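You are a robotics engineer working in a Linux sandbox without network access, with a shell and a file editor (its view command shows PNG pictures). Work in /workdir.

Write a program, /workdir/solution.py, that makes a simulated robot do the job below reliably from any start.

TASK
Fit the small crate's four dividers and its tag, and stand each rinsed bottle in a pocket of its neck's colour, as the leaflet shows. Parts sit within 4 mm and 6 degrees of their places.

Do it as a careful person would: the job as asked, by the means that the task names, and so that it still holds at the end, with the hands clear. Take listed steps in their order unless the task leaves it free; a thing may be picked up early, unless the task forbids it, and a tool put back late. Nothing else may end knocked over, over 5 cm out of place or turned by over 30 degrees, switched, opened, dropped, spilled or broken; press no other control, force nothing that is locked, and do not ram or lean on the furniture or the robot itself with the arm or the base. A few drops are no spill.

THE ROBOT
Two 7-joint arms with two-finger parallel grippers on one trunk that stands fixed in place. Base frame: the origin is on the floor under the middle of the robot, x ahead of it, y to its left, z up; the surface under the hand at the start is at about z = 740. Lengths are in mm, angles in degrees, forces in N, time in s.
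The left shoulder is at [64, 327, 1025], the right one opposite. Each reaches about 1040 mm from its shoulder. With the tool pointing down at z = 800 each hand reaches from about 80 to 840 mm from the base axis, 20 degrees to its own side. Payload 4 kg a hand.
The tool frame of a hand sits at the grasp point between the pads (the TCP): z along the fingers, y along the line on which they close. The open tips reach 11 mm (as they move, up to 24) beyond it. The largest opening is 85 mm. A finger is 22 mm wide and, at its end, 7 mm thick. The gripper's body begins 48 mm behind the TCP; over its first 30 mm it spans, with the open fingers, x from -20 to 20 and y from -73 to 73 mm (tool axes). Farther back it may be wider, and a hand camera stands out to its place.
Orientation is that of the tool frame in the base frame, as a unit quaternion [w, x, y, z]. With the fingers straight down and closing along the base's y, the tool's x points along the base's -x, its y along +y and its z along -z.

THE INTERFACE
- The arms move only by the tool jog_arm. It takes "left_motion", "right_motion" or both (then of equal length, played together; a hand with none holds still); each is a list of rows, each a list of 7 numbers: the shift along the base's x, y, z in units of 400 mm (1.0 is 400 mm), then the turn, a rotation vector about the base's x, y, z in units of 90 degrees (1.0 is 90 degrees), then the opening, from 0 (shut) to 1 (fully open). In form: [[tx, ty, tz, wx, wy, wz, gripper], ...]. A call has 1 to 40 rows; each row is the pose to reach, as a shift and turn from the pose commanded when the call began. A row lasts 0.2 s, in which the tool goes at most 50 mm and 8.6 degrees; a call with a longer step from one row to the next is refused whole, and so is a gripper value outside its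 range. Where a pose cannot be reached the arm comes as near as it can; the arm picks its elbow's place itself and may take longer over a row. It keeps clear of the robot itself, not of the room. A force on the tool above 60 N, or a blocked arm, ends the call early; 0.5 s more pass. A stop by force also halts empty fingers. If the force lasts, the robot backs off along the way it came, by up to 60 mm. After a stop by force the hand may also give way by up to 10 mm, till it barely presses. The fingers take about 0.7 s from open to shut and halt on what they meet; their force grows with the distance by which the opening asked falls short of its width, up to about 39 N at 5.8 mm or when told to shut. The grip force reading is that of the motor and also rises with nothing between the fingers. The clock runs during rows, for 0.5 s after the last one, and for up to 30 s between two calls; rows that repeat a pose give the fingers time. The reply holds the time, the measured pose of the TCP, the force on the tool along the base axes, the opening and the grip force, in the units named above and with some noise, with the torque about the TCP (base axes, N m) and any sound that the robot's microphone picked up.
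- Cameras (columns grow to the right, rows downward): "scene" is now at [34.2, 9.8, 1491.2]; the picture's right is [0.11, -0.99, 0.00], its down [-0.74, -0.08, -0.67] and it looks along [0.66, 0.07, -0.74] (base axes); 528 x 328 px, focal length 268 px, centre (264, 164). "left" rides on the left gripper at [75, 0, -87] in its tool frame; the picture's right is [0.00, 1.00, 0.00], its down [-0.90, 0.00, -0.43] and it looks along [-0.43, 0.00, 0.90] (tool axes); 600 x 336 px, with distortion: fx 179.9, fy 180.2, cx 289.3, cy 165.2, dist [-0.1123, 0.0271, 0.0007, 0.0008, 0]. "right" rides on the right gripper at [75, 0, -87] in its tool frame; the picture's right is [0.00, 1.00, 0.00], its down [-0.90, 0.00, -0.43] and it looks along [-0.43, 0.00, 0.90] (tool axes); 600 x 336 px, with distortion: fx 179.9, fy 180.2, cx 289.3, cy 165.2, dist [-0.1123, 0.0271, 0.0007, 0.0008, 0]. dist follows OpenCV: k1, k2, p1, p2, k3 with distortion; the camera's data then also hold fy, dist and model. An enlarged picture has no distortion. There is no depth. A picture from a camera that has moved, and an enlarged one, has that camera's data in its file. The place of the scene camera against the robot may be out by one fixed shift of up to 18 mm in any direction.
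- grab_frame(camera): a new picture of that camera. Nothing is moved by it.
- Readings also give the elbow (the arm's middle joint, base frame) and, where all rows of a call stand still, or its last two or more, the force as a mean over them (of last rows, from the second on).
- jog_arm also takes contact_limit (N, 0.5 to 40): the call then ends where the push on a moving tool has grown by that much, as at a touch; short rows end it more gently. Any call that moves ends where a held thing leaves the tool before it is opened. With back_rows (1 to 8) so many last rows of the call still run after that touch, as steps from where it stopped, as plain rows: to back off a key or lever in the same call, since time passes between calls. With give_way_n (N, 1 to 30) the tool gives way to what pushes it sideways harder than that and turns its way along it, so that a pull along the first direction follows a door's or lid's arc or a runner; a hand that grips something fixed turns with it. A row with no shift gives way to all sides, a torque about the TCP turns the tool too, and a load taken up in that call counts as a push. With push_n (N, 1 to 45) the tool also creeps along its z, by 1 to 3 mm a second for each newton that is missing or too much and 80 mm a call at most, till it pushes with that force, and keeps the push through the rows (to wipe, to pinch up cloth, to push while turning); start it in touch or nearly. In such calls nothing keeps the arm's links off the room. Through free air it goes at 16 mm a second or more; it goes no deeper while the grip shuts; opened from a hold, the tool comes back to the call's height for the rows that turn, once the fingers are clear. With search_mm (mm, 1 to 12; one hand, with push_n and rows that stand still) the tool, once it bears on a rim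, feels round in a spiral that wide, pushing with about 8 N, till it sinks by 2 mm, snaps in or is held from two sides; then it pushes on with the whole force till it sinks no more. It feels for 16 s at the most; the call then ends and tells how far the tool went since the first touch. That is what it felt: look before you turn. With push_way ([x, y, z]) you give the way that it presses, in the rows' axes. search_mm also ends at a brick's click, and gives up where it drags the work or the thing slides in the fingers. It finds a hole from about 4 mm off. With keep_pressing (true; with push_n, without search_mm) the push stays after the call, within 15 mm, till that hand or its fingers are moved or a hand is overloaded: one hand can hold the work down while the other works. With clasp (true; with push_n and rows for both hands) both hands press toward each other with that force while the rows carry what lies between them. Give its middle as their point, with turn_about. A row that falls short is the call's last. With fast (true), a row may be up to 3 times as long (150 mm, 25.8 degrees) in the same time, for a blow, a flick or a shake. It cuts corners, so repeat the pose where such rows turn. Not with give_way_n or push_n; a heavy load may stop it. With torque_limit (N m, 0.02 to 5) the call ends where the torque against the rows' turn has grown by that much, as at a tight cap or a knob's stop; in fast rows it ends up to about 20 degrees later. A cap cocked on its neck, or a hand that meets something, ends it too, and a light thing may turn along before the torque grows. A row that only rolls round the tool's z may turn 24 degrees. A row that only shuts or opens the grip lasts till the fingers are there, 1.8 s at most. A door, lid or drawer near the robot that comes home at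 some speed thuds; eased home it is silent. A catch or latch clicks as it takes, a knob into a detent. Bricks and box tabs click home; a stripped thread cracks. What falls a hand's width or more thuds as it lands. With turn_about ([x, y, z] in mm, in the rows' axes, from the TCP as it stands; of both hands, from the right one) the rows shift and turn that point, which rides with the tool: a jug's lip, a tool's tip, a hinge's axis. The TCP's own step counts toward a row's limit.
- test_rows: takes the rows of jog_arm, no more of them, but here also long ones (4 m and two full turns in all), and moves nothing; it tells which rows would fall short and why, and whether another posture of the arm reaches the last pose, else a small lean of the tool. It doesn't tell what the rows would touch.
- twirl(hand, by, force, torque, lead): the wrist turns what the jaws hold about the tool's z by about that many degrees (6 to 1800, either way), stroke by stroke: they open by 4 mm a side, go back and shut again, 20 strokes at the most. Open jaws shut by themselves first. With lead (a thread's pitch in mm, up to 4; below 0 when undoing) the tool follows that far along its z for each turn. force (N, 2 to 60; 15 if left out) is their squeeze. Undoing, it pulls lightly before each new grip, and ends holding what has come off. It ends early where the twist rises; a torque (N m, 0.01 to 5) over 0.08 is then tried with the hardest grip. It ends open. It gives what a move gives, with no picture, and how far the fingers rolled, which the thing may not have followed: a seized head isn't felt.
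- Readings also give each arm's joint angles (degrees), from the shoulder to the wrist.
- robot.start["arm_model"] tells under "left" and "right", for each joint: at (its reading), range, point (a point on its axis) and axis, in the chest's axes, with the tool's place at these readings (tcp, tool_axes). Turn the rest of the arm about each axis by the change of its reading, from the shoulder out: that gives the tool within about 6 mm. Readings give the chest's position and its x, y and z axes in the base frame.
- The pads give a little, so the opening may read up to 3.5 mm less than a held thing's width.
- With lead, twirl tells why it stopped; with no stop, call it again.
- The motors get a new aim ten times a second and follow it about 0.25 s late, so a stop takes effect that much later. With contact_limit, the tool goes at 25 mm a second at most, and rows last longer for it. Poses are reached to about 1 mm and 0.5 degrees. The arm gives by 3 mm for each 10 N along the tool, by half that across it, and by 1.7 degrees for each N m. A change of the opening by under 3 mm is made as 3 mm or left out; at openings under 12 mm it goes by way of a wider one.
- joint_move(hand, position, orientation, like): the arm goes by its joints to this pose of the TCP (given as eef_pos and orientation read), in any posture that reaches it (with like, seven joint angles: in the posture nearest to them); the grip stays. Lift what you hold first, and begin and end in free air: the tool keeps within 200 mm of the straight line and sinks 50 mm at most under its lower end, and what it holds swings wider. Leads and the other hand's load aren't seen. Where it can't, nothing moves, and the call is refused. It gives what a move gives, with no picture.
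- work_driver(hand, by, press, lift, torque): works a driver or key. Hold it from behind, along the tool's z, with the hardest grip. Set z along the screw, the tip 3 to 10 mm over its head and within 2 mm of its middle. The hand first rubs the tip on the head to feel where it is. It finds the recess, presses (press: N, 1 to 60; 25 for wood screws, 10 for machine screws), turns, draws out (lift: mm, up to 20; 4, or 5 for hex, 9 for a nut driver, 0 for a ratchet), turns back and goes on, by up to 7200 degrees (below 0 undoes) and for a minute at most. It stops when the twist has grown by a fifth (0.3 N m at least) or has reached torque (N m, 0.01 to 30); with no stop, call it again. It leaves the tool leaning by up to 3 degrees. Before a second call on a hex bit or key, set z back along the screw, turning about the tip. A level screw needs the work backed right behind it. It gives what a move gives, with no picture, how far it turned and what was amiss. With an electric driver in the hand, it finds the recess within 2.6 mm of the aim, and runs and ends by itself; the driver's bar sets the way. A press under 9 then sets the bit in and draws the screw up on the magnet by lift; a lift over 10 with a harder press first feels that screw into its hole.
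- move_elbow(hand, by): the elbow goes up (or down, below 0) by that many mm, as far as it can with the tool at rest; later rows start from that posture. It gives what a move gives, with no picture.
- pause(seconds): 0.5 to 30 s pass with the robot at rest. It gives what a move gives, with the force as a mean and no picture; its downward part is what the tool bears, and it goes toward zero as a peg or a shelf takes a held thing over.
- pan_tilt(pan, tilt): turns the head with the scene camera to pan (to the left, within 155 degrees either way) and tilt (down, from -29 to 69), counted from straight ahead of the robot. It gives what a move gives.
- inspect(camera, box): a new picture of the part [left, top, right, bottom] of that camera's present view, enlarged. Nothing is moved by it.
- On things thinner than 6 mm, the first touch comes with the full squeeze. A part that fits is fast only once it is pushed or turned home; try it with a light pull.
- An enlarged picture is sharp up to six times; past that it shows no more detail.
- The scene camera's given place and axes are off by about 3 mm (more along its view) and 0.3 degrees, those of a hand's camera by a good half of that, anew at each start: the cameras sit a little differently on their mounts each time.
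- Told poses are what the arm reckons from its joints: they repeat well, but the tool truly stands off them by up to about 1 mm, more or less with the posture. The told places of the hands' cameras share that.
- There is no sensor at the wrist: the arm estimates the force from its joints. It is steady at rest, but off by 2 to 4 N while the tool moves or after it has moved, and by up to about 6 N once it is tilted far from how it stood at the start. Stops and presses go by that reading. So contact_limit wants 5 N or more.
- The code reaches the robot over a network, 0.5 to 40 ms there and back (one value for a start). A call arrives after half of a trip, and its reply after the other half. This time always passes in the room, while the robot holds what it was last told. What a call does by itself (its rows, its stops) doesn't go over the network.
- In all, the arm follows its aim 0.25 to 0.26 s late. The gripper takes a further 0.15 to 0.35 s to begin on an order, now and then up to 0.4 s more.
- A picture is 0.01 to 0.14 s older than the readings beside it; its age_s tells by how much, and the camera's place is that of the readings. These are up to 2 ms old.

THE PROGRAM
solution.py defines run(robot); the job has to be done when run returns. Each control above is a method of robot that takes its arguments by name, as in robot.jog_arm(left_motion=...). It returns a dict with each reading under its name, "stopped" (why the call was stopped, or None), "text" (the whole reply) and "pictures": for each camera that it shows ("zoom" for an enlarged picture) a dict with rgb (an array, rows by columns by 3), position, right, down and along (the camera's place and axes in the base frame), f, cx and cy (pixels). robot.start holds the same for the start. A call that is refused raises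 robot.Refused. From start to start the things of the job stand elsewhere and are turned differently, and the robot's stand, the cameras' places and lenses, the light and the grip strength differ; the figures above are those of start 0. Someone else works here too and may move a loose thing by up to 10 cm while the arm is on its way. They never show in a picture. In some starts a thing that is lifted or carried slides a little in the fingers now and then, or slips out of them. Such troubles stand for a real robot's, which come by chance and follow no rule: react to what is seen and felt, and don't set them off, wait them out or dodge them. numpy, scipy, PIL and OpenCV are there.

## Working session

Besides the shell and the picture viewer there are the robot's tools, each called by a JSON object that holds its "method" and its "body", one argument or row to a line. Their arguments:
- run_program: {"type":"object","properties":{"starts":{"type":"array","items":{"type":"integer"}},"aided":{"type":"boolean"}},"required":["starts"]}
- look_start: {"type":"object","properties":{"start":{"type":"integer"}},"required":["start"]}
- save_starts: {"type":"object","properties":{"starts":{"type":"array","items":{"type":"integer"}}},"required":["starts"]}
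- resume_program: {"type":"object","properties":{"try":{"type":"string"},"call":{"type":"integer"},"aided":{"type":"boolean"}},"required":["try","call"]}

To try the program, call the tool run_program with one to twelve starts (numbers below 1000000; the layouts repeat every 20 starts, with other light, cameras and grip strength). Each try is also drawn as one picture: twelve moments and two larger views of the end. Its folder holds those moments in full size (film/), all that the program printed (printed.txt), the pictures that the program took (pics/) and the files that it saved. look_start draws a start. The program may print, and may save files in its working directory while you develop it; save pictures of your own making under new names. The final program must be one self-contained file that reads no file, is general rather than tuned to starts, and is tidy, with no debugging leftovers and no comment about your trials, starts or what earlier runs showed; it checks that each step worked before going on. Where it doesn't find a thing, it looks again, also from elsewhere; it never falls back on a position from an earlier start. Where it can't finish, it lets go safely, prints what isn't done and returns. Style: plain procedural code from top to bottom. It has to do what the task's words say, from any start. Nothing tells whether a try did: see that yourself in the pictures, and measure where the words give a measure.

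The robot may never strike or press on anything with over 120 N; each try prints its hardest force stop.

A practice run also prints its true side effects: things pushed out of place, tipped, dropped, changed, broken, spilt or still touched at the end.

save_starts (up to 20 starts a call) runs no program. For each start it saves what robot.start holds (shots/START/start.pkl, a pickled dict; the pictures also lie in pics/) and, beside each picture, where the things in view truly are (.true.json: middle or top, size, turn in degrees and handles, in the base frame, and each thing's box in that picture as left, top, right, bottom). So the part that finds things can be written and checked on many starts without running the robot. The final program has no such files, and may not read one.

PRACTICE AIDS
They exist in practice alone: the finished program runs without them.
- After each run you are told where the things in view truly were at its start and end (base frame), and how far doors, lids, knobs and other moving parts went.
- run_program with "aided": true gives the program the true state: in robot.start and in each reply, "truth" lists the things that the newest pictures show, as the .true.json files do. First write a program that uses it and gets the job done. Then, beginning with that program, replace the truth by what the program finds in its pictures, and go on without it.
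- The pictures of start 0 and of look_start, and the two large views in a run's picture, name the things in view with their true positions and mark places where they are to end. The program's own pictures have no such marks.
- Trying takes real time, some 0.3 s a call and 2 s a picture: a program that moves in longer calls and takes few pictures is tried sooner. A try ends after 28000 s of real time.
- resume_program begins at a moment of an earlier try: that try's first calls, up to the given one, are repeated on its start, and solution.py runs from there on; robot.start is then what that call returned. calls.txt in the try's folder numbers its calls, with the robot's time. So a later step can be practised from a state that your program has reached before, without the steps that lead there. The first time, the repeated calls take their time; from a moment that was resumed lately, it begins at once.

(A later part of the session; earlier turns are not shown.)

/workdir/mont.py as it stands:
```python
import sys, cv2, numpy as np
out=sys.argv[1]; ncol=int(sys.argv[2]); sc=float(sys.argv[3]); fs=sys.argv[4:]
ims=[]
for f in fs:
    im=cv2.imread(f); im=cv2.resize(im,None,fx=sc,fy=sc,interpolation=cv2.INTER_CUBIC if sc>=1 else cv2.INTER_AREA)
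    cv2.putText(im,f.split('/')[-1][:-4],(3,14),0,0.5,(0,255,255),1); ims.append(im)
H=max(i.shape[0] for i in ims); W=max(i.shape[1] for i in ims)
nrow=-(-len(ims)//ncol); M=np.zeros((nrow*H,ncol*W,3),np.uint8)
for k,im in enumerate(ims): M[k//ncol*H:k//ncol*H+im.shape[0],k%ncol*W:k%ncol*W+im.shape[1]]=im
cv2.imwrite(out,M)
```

{"method": "run_program", "body": {
  "starts": [200,201,203,205,206,207,209,212,213,214,216,219]
}}

```text
start 200: the program ran to its end; ended at 792 s after 561 calls; force stops 0; side effects: none; picture: runs/021_start200/film.png
truly, at the start (base frame, mm): small crate middle [759.0, 244.0, 800.0], turned -175.0 degrees; long divider middle [510.0, 144.0, 803.0], turned -89.0 degrees; short divider middle [475.0, 224.0, 803.0], turned -89.0 degrees; short divider middle [478.0, 64.0, 803.0], turned -89.0 degrees; short divider middle [441.0, 223.0, 803.0], turned -89.0 degrees; crate tag middle [444.0, 63.0, 785.0], turned -89.0 degrees; green-necked bottle middle [599.0, -194.0, 772.0], turned 98.0 degrees; green-necked bottle middle [847.0, 445.0, 854.0], turned -62.0 degrees; orange-necked bottle middle [620.0, -344.0, 772.0], turned -82.0 degrees; orange-necked bottle middle [507.0, 419.0, 854.0], turned 63.0 degrees; pink-necked bottle middle [597.0, -117.0, 772.0], turned 98.0 degrees; pink-necked bottle middle [675.0, 543.0, 854.0], turned -168.0 degrees; purple-necked bottle middle [618.0, -268.0, 772.0], turned 98.0 degrees; purple-necked bottle middle [745.0, 417.0, 854.0], turned 20.0 degrees; small tub middle [608.0, -231.0, 775.0], turned -82.0 degrees; divider rack middle [476.0, 144.0, 753.0], turned -89.0 degrees
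truly, at the end (base frame, mm): small crate middle [721.0, 223.0, 800.0], turned -144.0 degrees; long divider middle [724.0, 225.0, 801.0], turned -145.0 degrees; short divider middle [780.0, 265.0, 801.0], turned 126.0 degrees; short divider middle [724.0, 225.0, 801.0], turned -54.0 degrees; short divider middle [668.0, 185.0, 801.0], turned -55.0 degrees; crate tag middle [604.0, 139.0, 853.0], turned -54.0 degrees; green-necked bottle middle [788.0, 312.0, 860.0], turned -12.0 degrees; green-necked bottle middle [829.0, 257.0, 860.0], turned -50.0 degrees; orange-necked bottle middle [734.0, 273.0, 860.0], turned 138.0 degrees; orange-necked bottle middle [774.0, 217.0, 860.0], turned 43.0 degrees; pink-necked bottle middle [676.0, 233.0, 860.0], turned -160.0 degrees; pink-necked bottle middle [717.0, 177.0, 860.0], turned 132.0 degrees; purple-necked bottle middle [620.0, 194.0, 860.0], turned 167.0 degrees; purple-necked bottle middle [661.0, 137.0, 860.0], turned 19.0 degrees
truly, parts that move: marble slides from 0 (shut) to 53 (open) mm: -0 at the start, -0 to -0 on the way, -0 at the end
Setback with pink bottle 1: stopped in row 5 (left hand): the held thing left the tool; the commanded pose is now the measured one
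The dividers, the bottles and the tag are in the crate.

start 201: the program ran to its end; ended at 814 s after 582 calls; force stops 0; side effects: none; picture: runs/021_start201/film.png
truly, at the start (base frame, mm): small crate middle [639.0, 139.0, 800.0], turned 1.0 degrees; long divider middle [438.0, 137.0, 803.0], turned -94.0 degrees; short divider middle [409.0, 219.0, 803.0], turned -94.0 degrees; short divider middle [399.0, 59.0, 803.0], turned -94.0 degrees; short divider middle [375.0, 221.0, 803.0], turned -94.0 degrees; crate tag middle [365.0, 61.0, 785.0], turned -94.0 degrees; green-necked bottle middle [530.0, -214.0, 772.0], turned 87.0 degrees; green-necked bottle middle [461.0, 354.0, 854.0], turned 79.0 degrees; orange-necked bottle middle [521.0, -366.0, 772.0], turned -93.0 degrees; orange-necked bottle middle [356.0, 345.0, 854.0], turned 171.0 degrees; pink-necked bottle middle [542.0, -139.0, 772.0], turned 87.0 degrees; pink-necked bottle middle [577.0, 305.0, 854.0], turned 96.0 degrees; purple-necked bottle middle [533.0, -291.0, 772.0], turned 87.0 degrees; purple-necked bottle middle [371.0, 453.0, 854.0], turned -125.0 degrees; divider rack middle [404.0, 139.0, 753.0], turned -94.0 degrees; small tub middle [532.0, -253.0, 775.0], turned -93.0 degrees
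truly, at the end (base frame, mm): small crate middle [639.0, 162.0, 800.0], turned 60.0 degrees; long divider middle [636.0, 159.0, 801.0], turned -120.0 degrees; short divider middle [637.0, 158.0, 801.0], turned -30.0 degrees; short divider middle [602.0, 99.0, 801.0], turned -30.0 degrees; short divider middle [671.0, 219.0, 801.0], turned 150.0 degrees; crate tag middle [710.0, 286.0, 852.0], turned 150.0 degrees; green-necked bottle middle [556.0, 85.0, 860.0], turned -26.0 degrees; green-necked bottle middle [615.0, 50.0, 860.0], turned 47.0 degrees; orange-necked bottle middle [591.0, 145.0, 860.0], turned 144.0 degrees; orange-necked bottle middle [651.0, 112.0, 860.0], turned 147.0 degrees; pink-necked bottle middle [625.0, 205.0, 860.0], turned -138.0 degrees; pink-necked bottle middle [685.0, 172.0, 860.0], turned 111.0 degrees; purple-necked bottle middle [659.0, 263.0, 860.0], turned -161.0 degrees; purple-necked bottle middle [718.0, 232.0, 860.0], turned -129.0 degrees
truly, parts that move: marble slides from 0 (shut) to 53 (open) mm: -0 at the start, -0 to -0 on the way, -0 at the end
Setback with short divider 1: the divider is not where it was
The dividers, the bottles and the tag are in the crate.

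start 203: the program ran to its end; ended at 923 s after 647 calls; force stops 0; side effects: none; picture: runs/021_start203/film.png
truly, at the start (base frame, mm): small crate middle [778.0, 255.0, 800.0], turned -87.0 degrees; long divider middle [567.0, 181.0, 803.0], turned -69.0 degrees; short divider middle [507.0, 244.0, 803.0], turned -69.0 degrees; short divider middle [564.0, 95.0, 803.0], turned -69.0 degrees; short divider middle [475.0, 232.0, 803.0], turned -69.0 degrees; crate tag middle [532.0, 83.0, 785.0], turned -69.0 degrees; green-necked bottle middle [588.0, -172.0, 772.0], turned 98.0 degrees; green-necked bottle middle [641.0, 549.0, 854.0], turned 113.0 degrees; orange-necked bottle middle [610.0, -322.0, 772.0], turned -82.0 degrees; orange-necked bottle middle [612.0, 385.0, 854.0], turned 149.0 degrees; pink-necked bottle middle [585.0, -96.0, 772.0], turned 98.0 degrees; pink-necked bottle middle [738.0, 480.0, 854.0], turned 174.0 degrees; purple-necked bottle middle [607.0, -246.0, 772.0], turned 98.0 degrees; purple-necked bottle middle [520.0, 393.0, 854.0], turned 68.0 degrees; small tub middle [598.0, -209.0, 775.0], turned -82.0 degrees; divider rack middle [535.0, 169.0, 753.0], turned -69.0 degrees
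truly, at the end (base frame, mm): small crate middle [719.0, 274.0, 800.0], turned -102.0 degrees; long divider middle [720.0, 278.0, 801.0], turned 78.0 degrees; short divider middle [720.0, 277.0, 801.0], turned -12.0 degrees; short divider middle [734.0, 345.0, 801.0], turned 168.0 degrees; short divider middle [706.0, 211.0, 801.0], turned -12.0 degrees; crate tag middle [690.0, 136.0, 852.0], turned -12.0 degrees; green-necked bottle middle [707.0, 386.0, 860.0], turned 5.0 degrees; green-necked bottle middle [776.0, 374.0, 860.0], turned 72.0 degrees; orange-necked bottle middle [695.0, 319.0, 860.0], turned 167.0 degrees; orange-necked bottle middle [763.0, 305.0, 860.0], turned 166.0 degrees; pink-necked bottle middle [679.0, 252.0, 860.0], turned 157.0 degrees; pink-necked bottle middle [745.0, 238.0, 860.0], turned 179.0 degrees; purple-necked bottle middle [664.0, 183.0, 860.0], turned -144.0 degrees; purple-necked bottle middle [732.0, 170.0, 860.0], turned 99.0 degrees
truly, parts that move: marble slides from 0 (shut) to 53 (open) mm: -0 at the start, -0 to -0 on the way, -0 at the end
Setback with green bottle 1: the green bottle does not go in
The dividers, the bottles and the tag are in the crate.

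start 205: the program ran to its end; ended at 781 s after 550 calls; force stops 0; side effects: none; picture: runs/021_start205/film.png
truly, at the start (base frame, mm): small crate middle [520.0, 120.0, 800.0], turned -100.0 degrees; long divider middle [378.0, 125.0, 803.0], turned -90.0 degrees; short divider middle [344.0, 205.0, 803.0], turned -90.0 degrees; short divider middle [344.0, 45.0, 803.0], turned -90.0 degrees; short divider middle [310.0, 205.0, 803.0], turned -90.0 degrees; crate tag middle [310.0, 45.0, 785.0], turned -90.0 degrees; green-necked bottle middle [454.0, -220.0, 772.0], turned 94.0 degrees; green-necked bottle middle [678.0, 265.0, 854.0], turned -84.0 degrees; orange-necked bottle middle [466.0, -371.0, 772.0], turned -86.0 degrees; orange-necked bottle middle [352.0, 365.0, 854.0], turned -14.0 degrees; pink-necked bottle middle [456.0, -143.0, 772.0], turned 94.0 degrees; pink-necked bottle middle [450.0, 383.0, 854.0], turned 6.0 degrees; purple-necked bottle middle [468.0, -295.0, 772.0], turned 94.0 degrees; purple-necked bottle middle [556.0, 507.0, 854.0], turned 142.0 degrees; small tub middle [461.0, -257.0, 775.0], turned -86.0 degrees; divider rack middle [344.0, 125.0, 753.0], turned -90.0 degrees
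truly, at the end (base frame, mm): small crate middle [520.0, 120.0, 800.0], turned -100.0 degrees; long divider middle [521.0, 124.0, 801.0], turned -100.0 degrees; short divider middle [521.0, 123.0, 801.0], turned -10.0 degrees; short divider middle [534.0, 192.0, 801.0], turned 170.0 degrees; short divider middle [508.0, 55.0, 801.0], turned -10.0 degrees; crate tag middle [494.0, -22.0, 853.0], turned -10.0 degrees; green-necked bottle middle [504.0, 231.0, 860.0], turned -12.0 degrees; green-necked bottle middle [574.0, 220.0, 860.0], turned -86.0 degrees; orange-necked bottle middle [494.0, 162.0, 860.0], turned 166.0 degrees; orange-necked bottle middle [562.0, 151.0, 860.0], turned -90.0 degrees; pink-necked bottle middle [482.0, 96.0, 860.0], turned 156.0 degrees; pink-necked bottle middle [549.0, 84.0, 860.0], turned -78.0 degrees; purple-necked bottle middle [468.0, 29.0, 860.0], turned 118.0 degrees; purple-necked bottle middle [537.0, 16.0, 860.0], turned -12.0 degrees
truly, parts that move: marble slides from 0 (shut) to 53 (open) mm: -0 at the start, -0 to -0 on the way, -0 at the end
The dividers, the bottles and the tag are in the crate.

start 206: the program ran to its end; ended at 718 s after 488 calls; force stops 0; side effects: none; picture: runs/021_start206/film.png
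truly, at the start (base frame, mm): small crate middle [547.0, 58.0, 800.0], turned -87.0 degrees; long divider middle [420.0, 77.0, 803.0], turned -92.0 degrees; short divider middle [389.0, 158.0, 803.0], turned -92.0 degrees; short divider middle [384.0, -2.0, 803.0], turned -92.0 degrees; short divider middle [355.0, 159.0, 803.0], turned -92.0 degrees; crate tag middle [350.0, -1.0, 785.0], turned -92.0 degrees; green-necked bottle middle [500.0, -277.0, 772.0], turned 87.0 degrees; green-necked bottle middle [780.0, 279.0, 854.0], turned -21.0 degrees; orange-necked bottle middle [492.0, -429.0, 772.0], turned -93.0 degrees; orange-necked bottle middle [463.0, 424.0, 854.0], turned 42.0 degrees; pink-necked bottle middle [512.0, -201.0, 772.0], turned 87.0 degrees; pink-necked bottle middle [463.0, 316.0, 854.0], turned -39.0 degrees; purple-necked bottle middle [504.0, -353.0, 772.0], turned 87.0 degrees; purple-necked bottle middle [593.0, 297.0, 854.0], turned -77.0 degrees; small tub middle [502.0, -315.0, 775.0], turned -93.0 degrees; leaflet middle [785.0, -254.0, 873.0], turned -88.0 degrees
truly, at the end (base frame, mm): small crate middle [547.0, 58.0, 800.0], turned -87.0 degrees; long divider middle [547.0, 62.0, 801.0], turned -87.0 degrees; short divider middle [547.0, 63.0, 801.0], turned -177.0 degrees; short divider middle [543.0, 131.0, 801.0], turned 4.0 degrees; short divider middle [552.0, -7.0, 801.0], turned -177.0 degrees; crate tag middle [556.0, -86.0, 853.0], turned -177.0 degrees; green-necked bottle middle [506.0, 163.0, 860.0], turned -20.0 degrees; green-necked bottle middle [575.0, 166.0, 860.0], turned -33.0 degrees; orange-necked bottle middle [510.0, 95.0, 860.0], turned 92.0 degrees; orange-necked bottle middle [580.0, 99.0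, 860.0], turned 59.0 degrees; pink-necked bottle middle [514.0, 25.0, 860.0], turned 175.0 degrees; pink-necked bottle middle [584.0, 29.0, 860.0], turned -91.0 degrees; purple-necked bottle middle [518.0, -44.0, 860.0], turned -139.0 degrees; purple-necked bottle middle [588.0, -39.0, 860.0], turned -133.0 degrees
truly, parts that move: marble slides from 0 (shut) to 53 (open) mm: -0 at the start, -0 to -0 on the way, -0 at the end
The dividers, the bottles and the tag are in the crate.

start 207: the program ran to its end; ended at 700 s after 486 calls; force stops 0; side effects: none; picture: runs/021_start207/film.png
truly, at the start (base frame, mm): small crate middle [489.0, 67.0, 800.0], turned -87.0 degrees; long divider middle [332.0, 67.0, 803.0], turned -89.0 degrees; short divider middle [296.0, 147.0, 803.0], turned -89.0 degrees; short divider middle [299.0, -13.0, 803.0], turned -89.0 degrees; short divider middle [262.0, 146.0, 803.0], turned -89.0 degrees; crate tag middle [265.0, -14.0, 785.0], turned -89.0 degrees; green-necked bottle middle [426.0, -266.0, 772.0], turned 97.0 degrees; green-necked bottle middle [390.0, 302.0, 854.0], turned -44.0 degrees; orange-necked bottle middle [444.0, -417.0, 772.0], turned -83.0 degrees; orange-necked bottle middle [273.0, 287.0, 854.0], turned -126.0 degrees; pink-necked bottle middle [424.0, -189.0, 772.0], turned 97.0 degrees; pink-necked bottle middle [573.0, 347.0, 854.0], turned -35.0 degrees; purple-necked bottle middle [443.0, -340.0, 772.0], turned 97.0 degrees; purple-necked bottle middle [273.0, 398.0, 854.0], turned -109.0 degrees; small tub middle [434.0, -303.0, 775.0], turned -83.0 degrees; leaflet middle [727.0, -286.0, 873.0], turned -89.0 degrees
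truly, at the end (base frame, mm): small crate middle [490.0, 67.0, 800.0], turned -87.0 degrees; long divider middle [490.0, 71.0, 801.0], turned -87.0 degrees; short divider middle [490.0, 71.0, 801.0], turned 3.0 degrees; short divider middle [486.0, 139.0, 801.0], turned 3.0 degrees; short divider middle [494.0, 3.0, 801.0], turned -177.0 degrees; crate tag middle [496.0, -76.0, 853.0], turned -177.0 degrees; green-necked bottle middle [449.0, 172.0, 860.0], turned -22.0 degrees; green-necked bottle middle [520.0, 175.0, 860.0], turned -83.0 degrees; orange-necked bottle middle [452.0, 104.0, 860.0], turned 83.0 degrees; orange-necked bottle middle [523.0, 106.0, 860.0], turned -165.0 degrees; pink-necked bottle middle [458.0, 35.0, 860.0], turned -176.0 degrees; pink-necked bottle middle [527.0, 38.0, 860.0], turned -93.0 degrees; purple-necked bottle middle [460.0, -34.0, 860.0], turned 137.0 degrees; purple-necked bottle middle [529.0, -32.0, 860.0], turned -164.0 degrees
truly, parts that move: marble slides from 0 (shut) to 53 (open) mm: -0 at the start, -0 to -0 on the way, -0 at the end
The dividers, the bottles and the tag are in the crate.

start 209: the program ran to its end; ended at 859 s after 593 calls; force stops 0; side effects: none; picture: runs/021_start209/film.png
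truly, at the start (base frame, mm): small crate middle [679.0, 171.0, 800.0], turned -90.0 degrees; long divider middle [528.0, 175.0, 803.0], turned -90.0 degrees; short divider middle [494.0, 255.0, 803.0], turned -90.0 degrees; short divider middle [494.0, 95.0, 803.0], turned -90.0 degrees; short divider middle [460.0, 255.0, 803.0], turned -90.0 degrees; crate tag middle [460.0, 95.0, 785.0], turned -90.0 degrees; green-necked bottle middle [588.0, -154.0, 772.0], turned 86.0 degrees; green-necked bottle middle [837.0, 277.0, 854.0], turned -86.0 degrees; orange-necked bottle middle [577.0, -305.0, 772.0], turned -94.0 degrees; orange-necked bottle middle [550.0, 463.0, 854.0], turned 0.0 degrees; pink-necked bottle middle [601.0, -79.0, 772.0], turned 86.0 degrees; pink-necked bottle middle [791.0, 499.0, 854.0], turned 126.0 degrees; purple-necked bottle middle [590.0, -230.0, 772.0], turned 86.0 degrees; purple-necked bottle middle [465.0, 442.0, 854.0], turned 170.0 degrees; small tub middle [589.0, -192.0, 775.0], turned -94.0 degrees; divider rack middle [494.0, 175.0, 753.0], turned -90.0 degrees
truly, at the end (base frame, mm): small crate middle [681.0, 170.0, 800.0], turned -89.0 degrees; long divider middle [681.0, 174.0, 801.0], turned -89.0 degrees; short divider middle [682.0, 106.0, 801.0], turned -179.0 degrees; short divider middle [680.0, 244.0, 801.0], turned 1.0 degrees; short divider middle [680.0, 174.0, 801.0], turned 1.0 degrees; crate tag middle [683.0, 26.0, 853.0], turned 0.0 degrees; green-necked bottle middle [646.0, 278.0, 860.0], turned -5.0 degrees; green-necked bottle middle [715.0, 278.0, 860.0], turned -112.0 degrees; orange-necked bottle middle [646.0, 208.0, 860.0], turned 170.0 degrees; orange-necked bottle middle [716.0, 209.0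, 860.0], turned -72.0 degrees; pink-necked bottle middle [646.0, 139.0, 860.0], turned 169.0 degrees; pink-necked bottle middle [717.0, 142.0, 860.0], turned 22.0 degrees; purple-necked bottle middle [648.0, 72.0, 860.0], turned 131.0 degrees; purple-necked bottle middle [717.0, 71.0, 860.0], turned 86.0 degrees
truly, parts that move: marble slides from 0 (shut) to 53 (open) mm: -0 at the start, -0 to -0 on the way, -0 at the end
The dividers, the bottles and the tag are in the crate.

start 212: the program ran to its end; ended at 821 s after 566 calls; force stops 0; side effects: none; picture: runs/021_start212/film.png
truly, at the start (base frame, mm): small crate middle [702.0, 43.0, 800.0], turned -88.0 degrees; long divider middle [535.0, 70.0, 803.0], turned -96.0 degrees; short divider middle [509.0, 153.0, 803.0], turned -96.0 degrees; short divider middle [493.0, -6.0, 803.0], turned -96.0 degrees; short divider middle [475.0, 156.0, 803.0], turned -96.0 degrees; crate tag middle [459.0, -3.0, 785.0], turned -96.0 degrees; green-necked bottle middle [635.0, -290.0, 772.0], turned 91.0 degrees; green-necked bottle middle [612.0, 324.0, 854.0], turned -148.0 degrees; orange-necked bottle middle [639.0, -442.0, 772.0], turned -89.0 degrees; orange-necked bottle middle [491.0, 290.0, 854.0], turned -24.0 degrees; pink-necked bottle middle [641.0, -214.0, 772.0], turned 91.0 degrees; pink-necked bottle middle [776.0, 250.0, 854.0], turned 119.0 degrees; purple-necked bottle middle [645.0, -366.0, 772.0], turned 91.0 degrees; purple-necked bottle middle [505.0, 381.0, 854.0], turned 156.0 degrees; divider rack middle [501.0, 73.0, 753.0], turned -96.0 degrees; small tub middle [640.0, -328.0, 775.0], turned -89.0 degrees
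truly, at the end (base frame, mm): small crate middle [703.0, 43.0, 800.0], turned -88.0 degrees; long divider middle [703.0, 47.0, 801.0], turned -87.0 degrees; short divider middle [703.0, 48.0, 801.0], turned -178.0 degrees; short divider middle [700.0, 116.0, 801.0], turned 2.0 degrees; short divider middle [707.0, -21.0, 801.0], turned -178.0 degrees; crate tag middle [709.0, -99.0, 853.0], turned 2.0 degrees; green-necked bottle middle [664.0, 149.0, 860.0], turned -17.0 degrees; green-necked bottle middle [734.0, 152.0, 860.0], turned -161.0 degrees; orange-necked bottle middle [668.0, 81.0, 860.0], turned 90.0 degrees; orange-necked bottle middle [737.0, 84.0, 860.0], turned -65.0 degrees; pink-necked bottle middle [670.0, 10.0, 860.0], turned -178.0 degrees; pink-necked bottle middle [741.0, 15.0, 860.0], turned 76.0 degrees; purple-necked bottle middle [674.0, -59.0, 860.0], turned 111.0 degrees; purple-necked bottle middle [742.0, -55.0, 860.0], turned 45.0 degrees
truly, parts that move: marble slides from 0 (shut) to 53 (open) mm: -0 at the start, -0 to -0 on the way, -0 at the end
The dividers, the bottles and the tag are in the crate.

start 213: the program ran to its end; ended at 872 s after 628 calls; force stops 0; side effects: none; picture: runs/021_start213/film.png
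truly, at the start (base frame, mm): small crate middle [669.0, 219.0, 800.0], turned 3.0 degrees; long divider middle [466.0, 209.0, 803.0], turned -91.0 degrees; short divider middle [434.0, 289.0, 803.0], turned -91.0 degrees; short divider middle [430.0, 129.0, 803.0], turned -91.0 degrees; short divider middle [400.0, 290.0, 803.0], turned -91.0 degrees; crate tag middle [396.0, 130.0, 785.0], turned -91.0 degrees; green-necked bottle middle [585.0, -169.0, 772.0], turned 83.0 degrees; green-necked bottle middle [543.0, 394.0, 854.0], turned -116.0 degrees; orange-necked bottle middle [565.0, -320.0, 772.0], turned -97.0 degrees; orange-necked bottle middle [431.0, 416.0, 854.0], turned 96.0 degrees; pink-necked bottle middle [602.0, -95.0, 772.0], turned 83.0 degrees; pink-necked bottle middle [762.0, 446.0, 854.0], turned 26.0 degrees; purple-necked bottle middle [583.0, -245.0, 772.0], turned 83.0 degrees; purple-necked bottle middle [467.0, 497.0, 854.0], turned -81.0 degrees; small tub middle [584.0, -207.0, 775.0], turned -97.0 degrees; divider rack middle [432.0, 209.0, 753.0], turned -91.0 degrees
truly, at the end (base frame, mm): small crate middle [666.0, 223.0, 800.0], turned 78.0 degrees; long divider middle [665.0, 219.0, 801.0], turned -102.0 degrees; short divider middle [665.0, 218.0, 801.0], turned -12.0 degrees; short divider middle [651.0, 151.0, 801.0], turned 168.0 degrees; short divider middle [680.0, 286.0, 801.0], turned -11.0 degrees; crate tag middle [695.0, 364.0, 853.0], turned 168.0 degrees; green-necked bottle middle [612.0, 125.0, 860.0], turned -20.0 degrees; green-necked bottle middle [679.0, 108.0, 860.0], turned -142.0 degrees; orange-necked bottle middle [625.0, 193.0, 860.0], turned 174.0 degrees; orange-necked bottle middle [693.0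, 177.0, 860.0], turned 43.0 degrees; pink-necked bottle middle [639.0, 259.0, 860.0], turned 159.0 degrees; pink-necked bottle middle [707.0, 247.0, 860.0], turned 50.0 degrees; purple-necked bottle middle [653.0, 327.0, 860.0], turned 129.0 degrees; purple-necked bottle middle [722.0, 313.0, 860.0], turned -56.0 degrees
truly, parts that move: marble slides from 0 (shut) to 53 (open) mm: -0 at the start, -0 to -0 on the way, -0 at the end
The dividers, the bottles and the tag are in the crate.

start 214: the program ran to its end; ended at 829 s after 582 calls; force stops 0; side effects: none; picture: runs/021_start214/film.png
truly, at the start (base frame, mm): small crate middle [671.0, 57.0, 800.0], turned -88.0 degrees; long divider middle [460.0, 69.0, 803.0], turned -89.0 degrees; short divider middle [424.0, 148.0, 803.0], turned -89.0 degrees; short divider middle [428.0, -12.0, 803.0], turned -89.0 degrees; short divider middle [390.0, 147.0, 803.0], turned -89.0 degrees; crate tag middle [394.0, -13.0, 785.0], turned -89.0 degrees; green-necked bottle middle [603.0, -284.0, 772.0], turned 88.0 degrees; green-necked bottle middle [532.0, 378.0, 854.0], turned -11.0 degrees; orange-necked bottle middle [598.0, -436.0, 772.0], turned -92.0 degrees; orange-necked bottle middle [435.0, 367.0, 854.0], turned 74.0 degrees; pink-necked bottle middle [613.0, -208.0, 772.0], turned 88.0 degrees; pink-necked bottle middle [658.0, 317.0, 854.0], turned -4.0 degrees; purple-necked bottle middle [608.0, -360.0, 772.0], turned 88.0 degrees; purple-necked bottle middle [559.0, 289.0, 854.0], turned -73.0 degrees; divider rack middle [426.0, 68.0, 753.0], turned -89.0 degrees; small tub middle [606.0, -322.0, 775.0], turned -92.0 degrees
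truly, at the end (base frame, mm): small crate middle [671.0, 57.0, 800.0], turned -88.0 degrees; long divider middle [671.0, 61.0, 801.0], turned -88.0 degrees; short divider middle [673.0, -8.0, 801.0], turned 2.0 degrees; short divider middle [669.0, 130.0, 801.0], turned 2.0 degrees; short divider middle [672.0, 61.0, 801.0], turned -178.0 degrees; crate tag middle [677.0, -85.0, 852.0], turned -178.0 degrees; green-necked bottle middle [632.0, 163.0, 860.0], turned -16.0 degrees; green-necked bottle middle [702.0, 165.0, 860.0], turned -31.0 degrees; orange-necked bottle middle [635.0, 94.0, 860.0], turned 96.0 degrees; orange-necked bottle middle [705.0, 97.0, 860.0], turned -3.0 degrees; pink-necked bottle middle [639.0, 27.0, 860.0], turned 153.0 degrees; pink-necked bottle middle [706.0, 27.0, 860.0], turned -51.0 degrees; purple-necked bottle middle [639.0, -42.0, 860.0], turned 147.0 degrees; purple-necked bottle middle [710.0, -41.0, 860.0], turned -98.0 degrees
truly, parts that move: marble slides from 0 (shut) to 53 (open) mm: -0 at the start, -0 to -0 on the way, -0 at the end
The dividers, the bottles and the tag are in the crate.

start 216: the program ran to its end; ended at 835 s after 602 calls; force stops 0; side effects: none; picture: runs/021_start216/film.png
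truly, at the start (base frame, mm): small crate middle [630.0, 214.0, 800.0], turned 79.0 degrees; long divider middle [380.0, 102.0, 803.0], turned -91.0 degrees; short divider middle [347.0, 183.0, 803.0], turned -91.0 degrees; short divider middle [344.0, 23.0, 803.0], turned -91.0 degrees; short divider middle [313.0, 184.0, 803.0], turned -91.0 degrees; crate tag middle [310.0, 24.0, 785.0], turned -91.0 degrees; green-necked bottle middle [478.0, -245.0, 772.0], turned 86.0 degrees; green-necked bottle middle [443.0, 102.0, 854.0], turned 95.0 degrees; orange-necked bottle middle [467.0, -396.0, 772.0], turned -94.0 degrees; orange-necked bottle middle [403.0, 462.0, 854.0], turned -155.0 degrees; pink-necked bottle middle [492.0, -170.0, 772.0], turned 86.0 degrees; pink-necked bottle middle [557.0, 445.0, 854.0], turned 57.0 degrees; purple-necked bottle middle [481.0, -321.0, 772.0], turned 86.0 degrees; purple-necked bottle middle [342.0, 365.0, 854.0], turned 126.0 degrees; small tub middle [479.0, -283.0, 775.0], turned -94.0 degrees; divider rack middle [346.0, 103.0, 753.0], turned -91.0 degrees
truly, at the end (base frame, mm): small crate middle [630.0, 214.0, 800.0], turned 79.0 degrees; long divider middle [630.0, 210.0, 801.0], turned -101.0 degrees; short divider middle [630.0, 209.0, 801.0], turned -11.0 degrees; short divider middle [617.0, 142.0, 801.0], turned -11.0 degrees; short divider middle [643.0, 277.0, 801.0], turned -11.0 degrees; crate tag middle [659.0, 353.0, 853.0], turned 169.0 degrees; green-necked bottle middle [577.0, 114.0, 860.0], turned -23.0 degrees; green-necked bottle middle [645.0, 101.0, 860.0], turned 104.0 degrees; orange-necked bottle middle [590.0, 184.0, 860.0], turned 172.0 degrees; orange-necked bottle middle [659.0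, 169.0, 860.0], turned 116.0 degrees; pink-necked bottle middle [603.0, 250.0, 860.0], turned 151.0 degrees; pink-necked bottle middle [671.0, 235.0, 860.0], turned -16.0 degrees; purple-necked bottle middle [616.0, 318.0, 860.0], turned 129.0 degrees; purple-necked bottle middle [685.0, 304.0, 860.0], turned -143.0 degrees
truly, parts that move: marble slides from 0 (shut) to 53 (open) mm: -0 at the start, -0 to -0 on the way, -0 at the end
Setback with the long divider: the left hand has no clear way to the long divider
The dividers, the bottles and the tag are in the crate.

start 219: the program ran to its end; ended at 1052 s after 858 calls; force stops 0; side effects: none; picture: runs/021_start219/film.png
truly, at the start (base frame, mm): small crate middle [617.0, 112.0, 800.0], turned -90.0 degrees; long divider middle [481.0, 109.0, 803.0], turned -97.0 degrees; short divider middle [457.0, 192.0, 803.0], turned -97.0 degrees; short divider middle [438.0, 33.0, 803.0], turned -97.0 degrees; short divider middle [423.0, 196.0, 803.0], turned -97.0 degrees; crate tag middle [404.0, 37.0, 785.0], turned -97.0 degrees; green-necked bottle middle [608.0, -249.0, 772.0], turned 90.0 degrees; green-necked bottle middle [660.0, 328.0, 854.0], turned 139.0 degrees; orange-necked bottle middle [608.0, -401.0, 772.0], turned -90.0 degrees; orange-necked bottle middle [484.0, 361.0, 854.0], turned 1.0 degrees; pink-necked bottle middle [616.0, -173.0, 772.0], turned 90.0 degrees; pink-necked bottle middle [648.0, 518.0, 854.0], turned -166.0 degrees; purple-necked bottle middle [616.0, -325.0, 772.0], turned 90.0 degrees; purple-necked bottle middle [495.0, 477.0, 854.0], turned 163.0 degrees; small tub middle [612.0, -287.0, 775.0], turned -90.0 degrees; divider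 rack middle [447.0, 113.0, 753.0], turned -97.0 degrees
truly, at the end (base frame, mm): small crate middle [617.0, 112.0, 800.0], turned -90.0 degrees; long divider middle [618.0, 116.0, 801.0], turned -90.0 degrees; short divider middle [617.0, 47.0, 801.0], turned 0.0 degrees; short divider middle [618.0, 186.0, 801.0], turned 180.0 degrees; short divider middle [617.0, 116.0, 801.0], turned 180.0 degrees; crate tag middle [155.0, 132.0, 47.0], turned 65.0 degrees; green-necked bottle middle [585.0, 220.0, 860.0], turned -12.0 degrees; green-necked bottle middle [653.0, 219.0, 860.0], turned 132.0 degrees; orange-necked bottle middle [583.0, 151.0, 860.0], turned 94.0 degrees; orange-necked bottle middle [653.0, 150.0, 860.0], turned -43.0 degrees; pink-necked bottle middle [584.0, 82.0, 860.0], turned 159.0 degrees; pink-necked bottle middle [652.0, 84.0, 860.0], turned 24.0 degrees; purple-necked bottle middle [581.0, 14.0, 860.0], turned 124.0 degrees; purple-necked bottle middle [651.0, 12.0, 860.0], turned 92.0 degrees
truly, parts that move: marble slides from 0 (shut) to 53 (open) mm: -0 at the start, -0 to -0 on the way, -0 at the end
Setback with pink bottle 1: the pink bottle does not stay in the middle of its pocket
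Setback with the tag: the tag does not go in
Setback with the tag: the tag is not in the rack
Setback with the tag: the tag is not in the rack
Setback with the tag: the tag is not in the rack
Setback with the tag: the tag is not in the rack
Not done: the tag
```

```bash
cd /workdir && ls runs/021_start219 runs/021_start219/film | head -40; tail -n +690 runs/021_start219/calls.txt | cut -c1-200 | head -110
```

```text
runs/021_start219:
calls.txt
film
film.png
pics
printed.txt
solution.py

runs/021_start219/film:
00_0s.png
01_44s.png
02_77s.png
03_131s.png
04_211s.png
05_303s.png
06_465s.png
07_604s.png
08_746s.png
09_895s.png
10_967s.png
11_1052s.png
690 933.6 s jog_arm
691 935.4 s jog_arm
692 936.5 s jog_arm
693 937.6 s jog_arm
694 939.9 s jog_arm
695 941.0 s jog_arm
696 942.1 s jog_arm
697 944.0 s jog_arm
698 948.1 s jog_arm
699 958.0 s jog_arm
700 959.3 s jog_arm
701 960.7 s jog_arm
702 962.4 s jog_arm
703 965.4 s joint_move
704 966.4 s pan_tilt
705 967.4 s pause
706 967.4 s grab_frame
707 967.4 s inspect
708 967.4 s inspect
709 967.4 s inspect
710 967.5 s inspect
711 967.5 s inspect
712 967.5 s inspect
713 967.5 s inspect
714 967.5 s inspect
715 967.5 s inspect
716 970.8 s jog_arm
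717 973.1 s joint_move
718 974.1 s pause
719 974.1 s grab_frame
720 974.1 s inspect
721 974.1 s inspect
722 974.2 s inspect
723 974.2 s inspect
724 974.2 s inspect
725 974.2 s inspect
726 974.2 s inspect
727 974.2 s inspect
728 974.3 s inspect
729 976.8 s joint_move
730 980.7 s jog_arm
731 983.1 s joint_move
732 984.1 s pause
733 984.1 s grab_frame
734 984.2 s inspect
735 984.2 s inspect
736 984.2 s inspect
737 984.2 s inspect
738 984.2 s inspect
739 984.2 s inspect
740 984.3 s inspect
741 984.3 s inspect
742 984.3 s inspect
743 986.9 s joint_move
744 990.8 s pan_tilt
745 991.8 s pause
746 991.8 s grab_frame
747 991.8 s inspect
748 991.8 s inspect
749 991.8 s inspect
750 991.8 s inspect
751 991.8 s inspect
752 991.9 s inspect
753 991.9 s inspect
754 991.9 s inspect
755 991.9 s inspect
756 996.1 s joint_move
757 997.1 s pause
758 997.1 s grab_frame
759 997.1 s inspect
760 997.1 s inspect
761 997.2 s inspect
762 997.2 s inspect
763 997.2 s inspect
764 997.2 s inspect
765 997.2 s inspect
766 997.3 s inspect
767 997.3 s inspect
768 999.9 s joint_move
769 1004.6 s joint_move
770 1005.6 s pause
771 1005.6 s grab_frame
772 1005.6 s inspect
773 1005.7 s inspect
774 1005.7 s inspect
775 1005.7 s inspect
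776 1005.7 s inspect
777 1005.7 s inspect
778 1005.8 s inspect
779 1005.8 s inspect
780 1005.8 s inspect
781 1008.4 s joint_move
782 1012.4 s pan_tilt
783 1013.4 s pause
784 1013.4 s grab_frame
785 1013.4 s inspect
786 1013.4 s inspect
787 1013.4 s inspect
788 1013.5 s inspect
789 1013.5 s inspect
790 1013.5 s inspect
791 1013.5 s inspect
792 1013.5 s inspect
793 1013.5 s inspect
794 1017.8 s joint_move
795 1018.8 s pause
796 1018.8 s grab_frame
797 1018.8 s inspect
798 1018.9 s inspect
799 1018.9 s inspect
```

View /workdir/runs/021_start219/film.png

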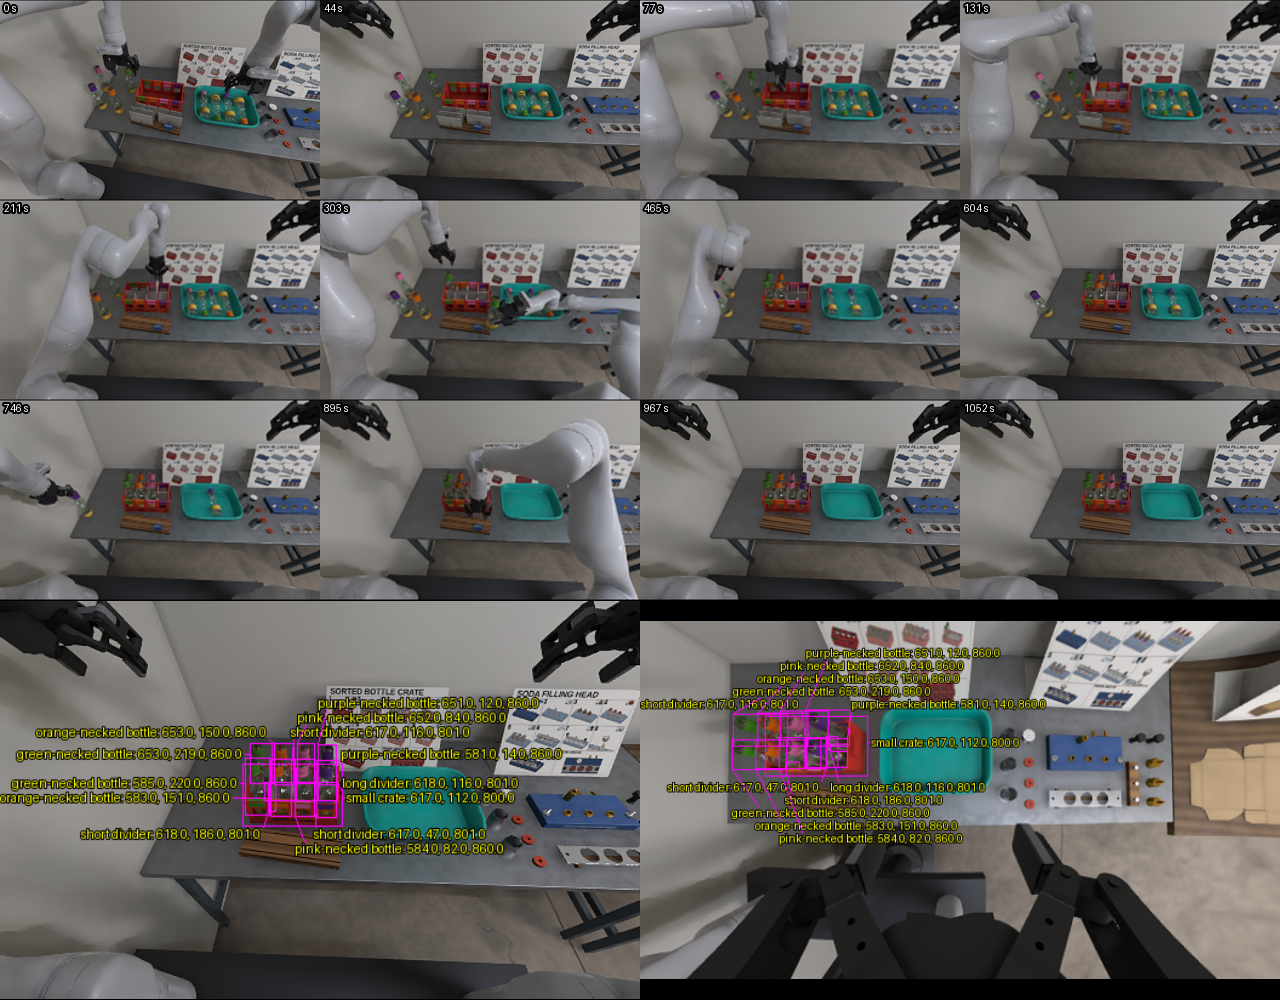

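```bash
cd /workdir && awk '$2>880 && $2<965' runs/021_start219/calls.txt | tr '\n' ';'; echo; ls runs/021_start219/pics/*.png | sort -t/ -k4,4n | awk -F/ '{print $4}' | sort -n | tail -n 175 | head -30 | tr '\n' ' '
```

```text
652 882.0 s joint_move;653 883.1 s jog_arm;654 885.7 s joint_move;655 888.3 s jog_arm;656 891.3 s joint_move;657 892.9 s jog_arm;658 893.9 s pause;659 893.9 s grab_frame;660 893.9 s inspect;661 895.0 s jog_arm;662 896.1 s jog_arm;663 898.1 s jog_arm;664 900.1 s jog_arm;665 902.4 s jog_arm;666 906.2 s jog_arm;667 907.9 s jog_arm;668 908.9 s pause;669 908.9 s grab_frame;670 908.9 s inspect;671 910.0 s pause;672 910.0 s grab_frame;673 910.0 s inspect;674 911.2 s jog_arm;675 912.4 s jog_arm;676 914.1 s jog_arm;677 915.3 s jog_arm;678 916.4 s jog_arm;679 918.2 s jog_arm;680 919.3 s jog_arm;681 920.4 s jog_arm;682 922.8 s jog_arm;683 924.0 s jog_arm;684 925.2 s jog_arm;685 927.3 s jog_arm;686 928.4 s jog_arm;687 929.5 s jog_arm;688 931.4 s jog_arm;689 932.5 s jog_arm;690 933.6 s jog_arm;691 935.4 s jog_arm;692 936.5 s jog_arm;693 937.6 s jog_arm;694 939.9 s jog_arm;695 941.0 s jog_arm;696 942.1 s jog_arm;697 944.0 s jog_arm;698 948.1 s jog_arm;699 958.0 s jog_arm;700 959.3 s jog_arm;701 960.7 s jog_arm;702 962.4 s jog_arm;
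516_zoom.png 518_left.png 519_zoom.png 531_left.png 532_zoom.png 534_left.png 535_zoom.png 547_left.png 548_zoom.png 551_left.png 552_zoom.png 558_right.png 559_zoom.png 569_left.png 570_zoom.png 581_left.png 582_zoom.png 589_left.png 590_zoom.png 592_left.png 593_zoom.png 603_left.png 604_zoom.png 613_left.png 614_zoom.png 616_scene.png 617_zoom.png 623_left.png 624_zoom.png 626_left.png 
```

```bash
cd /workdir && P=runs/021_start219/pics; ls $P | grep -E '^(65[89]|66|67).*png' | tr '\n' ' '; python3 mont.py v/m.png 2 1.2 $P/659_right.png $P/660_zoom.png $P/669_right.png $P/670_zoom.png $P/672_scene.png $P/673_zoom.png
```

```text
661_left.png 662_zoom.png 672_left.png 673_zoom.png [ WARN:0@0.010] global loadsave.cpp:275 findDecoder imread_('runs/021_start219/pics/659_right.png'): can't open/read file: check file path/integrity
Traceback (most recent call last):
  File "/workdir/mont.py", line 5, in <module>
    im=cv2.imread(f); im=cv2.resize(im,None,fx=sc,fy=sc,interpolation=cv2.INTER_CUBIC if sc>=1 else cv2.INTER_AREA)
                         ~~~~~~~~~~^^^^^^^^^^^^^^^^^^^^^^^^^^^^^^^^^^^^^^^^^^^^^^^^^^^^^^^^^^^^^^^^^^^^^^^^^^^^^^^^
cv2.error: OpenCV(4.12.0) /io/opencv/modules/imgproc/src/resize.cpp:4208: error: (-215:Assertion failed) !ssize.empty() in function 'resize'
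```

View /workdir/v/m.png

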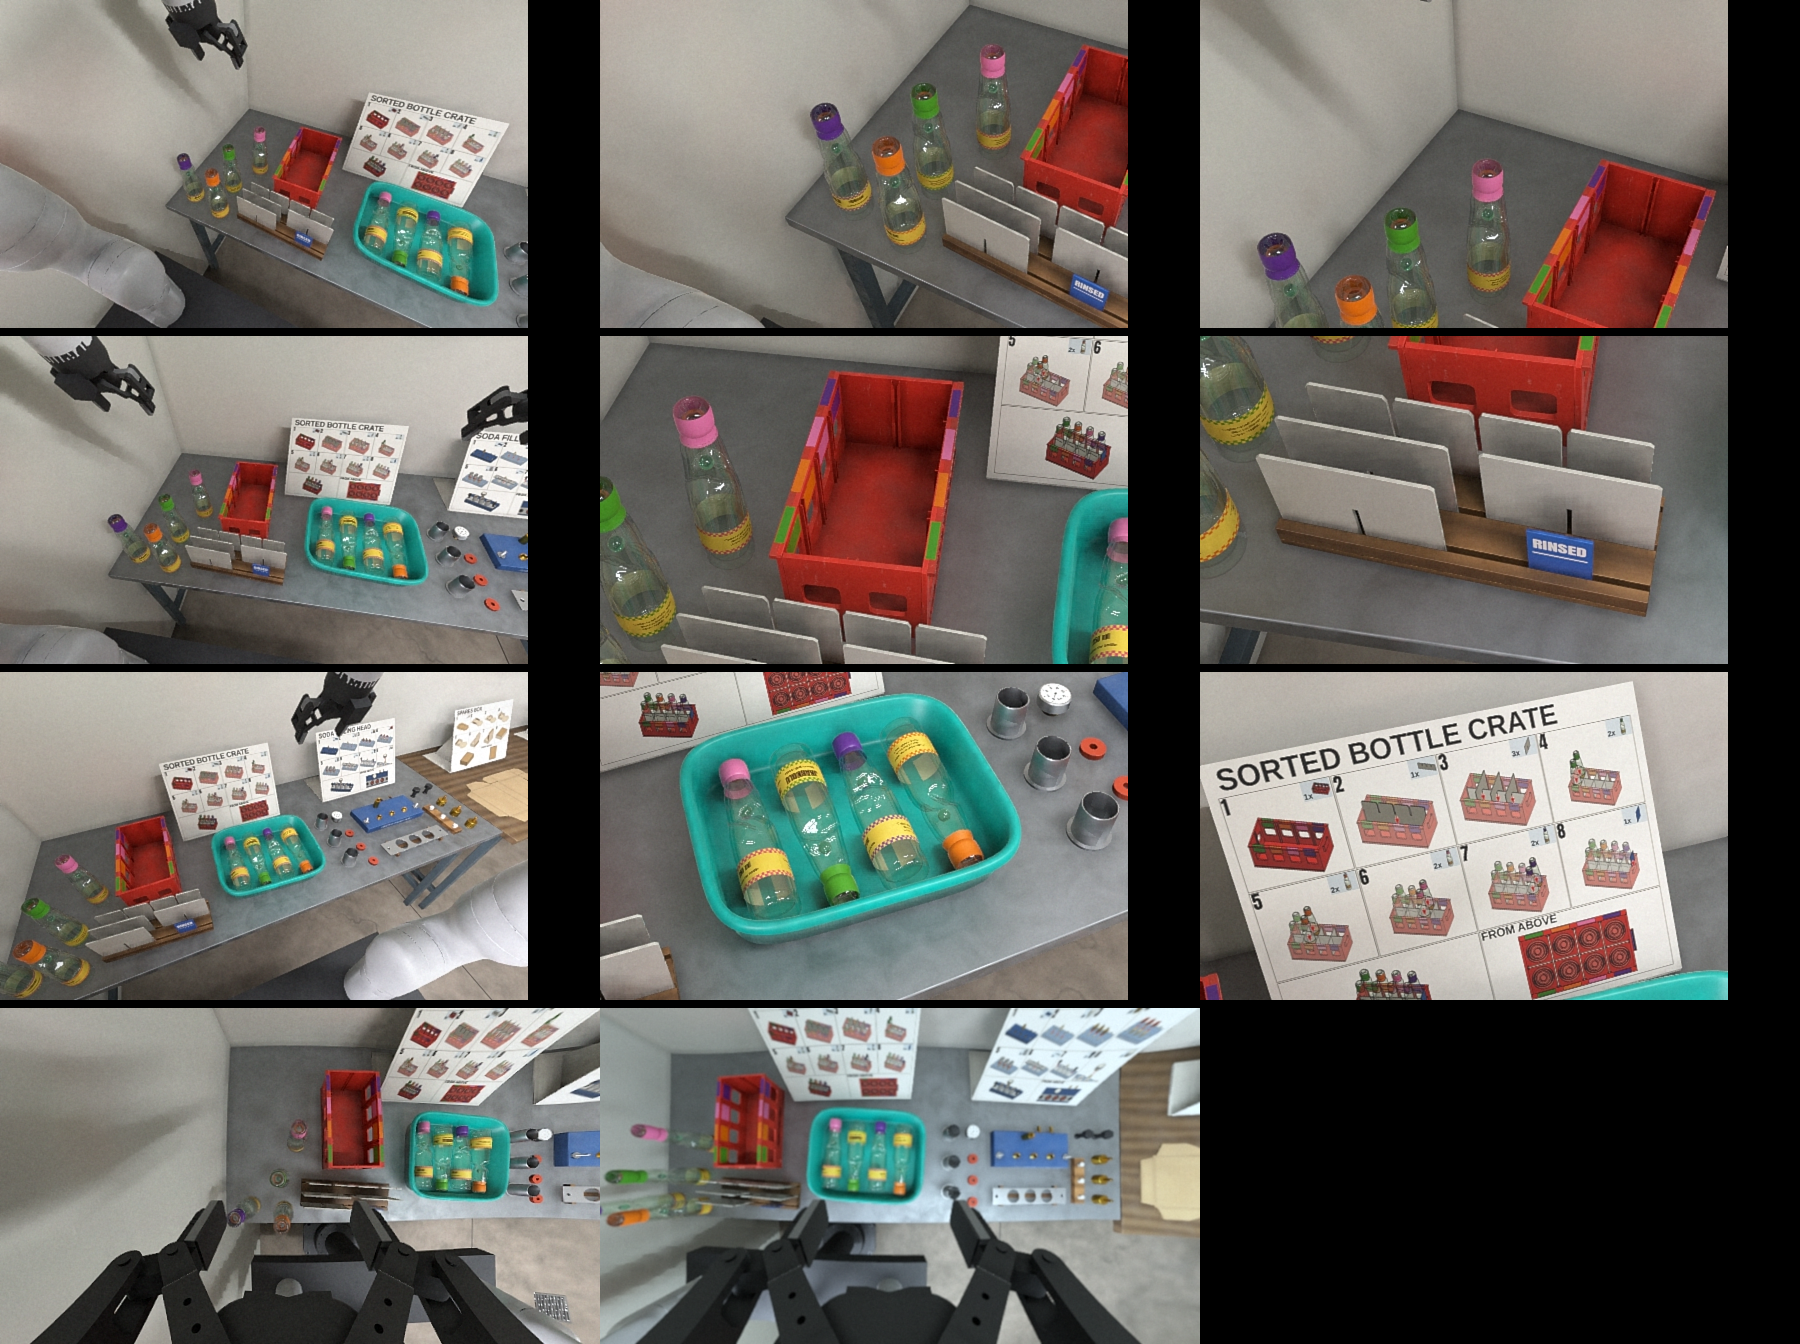

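```bash
cd /workdir && P=runs/021_start219/pics; ls $P | grep png | sort -n | awk -F_ '$1>625 && $1<790' | grep -v zoom | tr '\n' ' '; cat $P/661_left.json | head -c 600
```

```text
626_left.png 639_left.png 642_left.png 649_right.png 661_left.png 672_left.png 681_left.png 684_left.png 697_left.png 700_left.png 710_right.png 721_right.png 724_scene.png 759_scene.png 772_right.png 786_left.png {"position": [440.3, -14.9, 1238.3], "right": [0.3433, -0.9392, -0.0004], "down": [-0.9204, -0.3366, 0.199], "along": [-0.187, -0.0679, -0.98], "f": 179.9, "cx": 289.3, "cy": 165.2, "fy": 180.2, "dist": [-0.1123, 0.0271, 0.0007, 0.0008, 0], "model": "radial", "age_s": 0.109}
```

```bash
cd /workdir && P=runs/021_start219/pics; python3 mont.py v/m2.png 2 1.4 $P/710_right.png $P/711_zoom.png $P/721_right.png $P/722_zoom.png $P/724_scene.png $P/725_zoom.png; cat $P/710_right.json; echo; cat $P/721_right.json
```

```text
{"position": [512.8, 21.1, 983.2], "right": [-0.1564, -0.9877, -0.0001], "down": [-0.8052, 0.1274, 0.5791], "along": [-0.572, 0.0906, -0.8152], "f": 179.9, "cx": 289.3, "cy": 165.2, "fy": 180.2, "dist": [-0.1123, 0.0271, 0.0007, 0.0008, 0], "model": "radial", "age_s": 0.102}
{"position": [617.9, -133.4, 1014.1], "right": [-1.0, 0.0067, -0.0021], "down": [0.0042, 0.8126, 0.5829], "along": [0.0055, 0.5829, -0.8126], "f": 179.9, "cx": 289.3, "cy": 165.2, "fy": 180.2, "dist": [-0.1123, 0.0271, 0.0007, 0.0008, 0], "model": "radial", "age_s": 0.08}
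```

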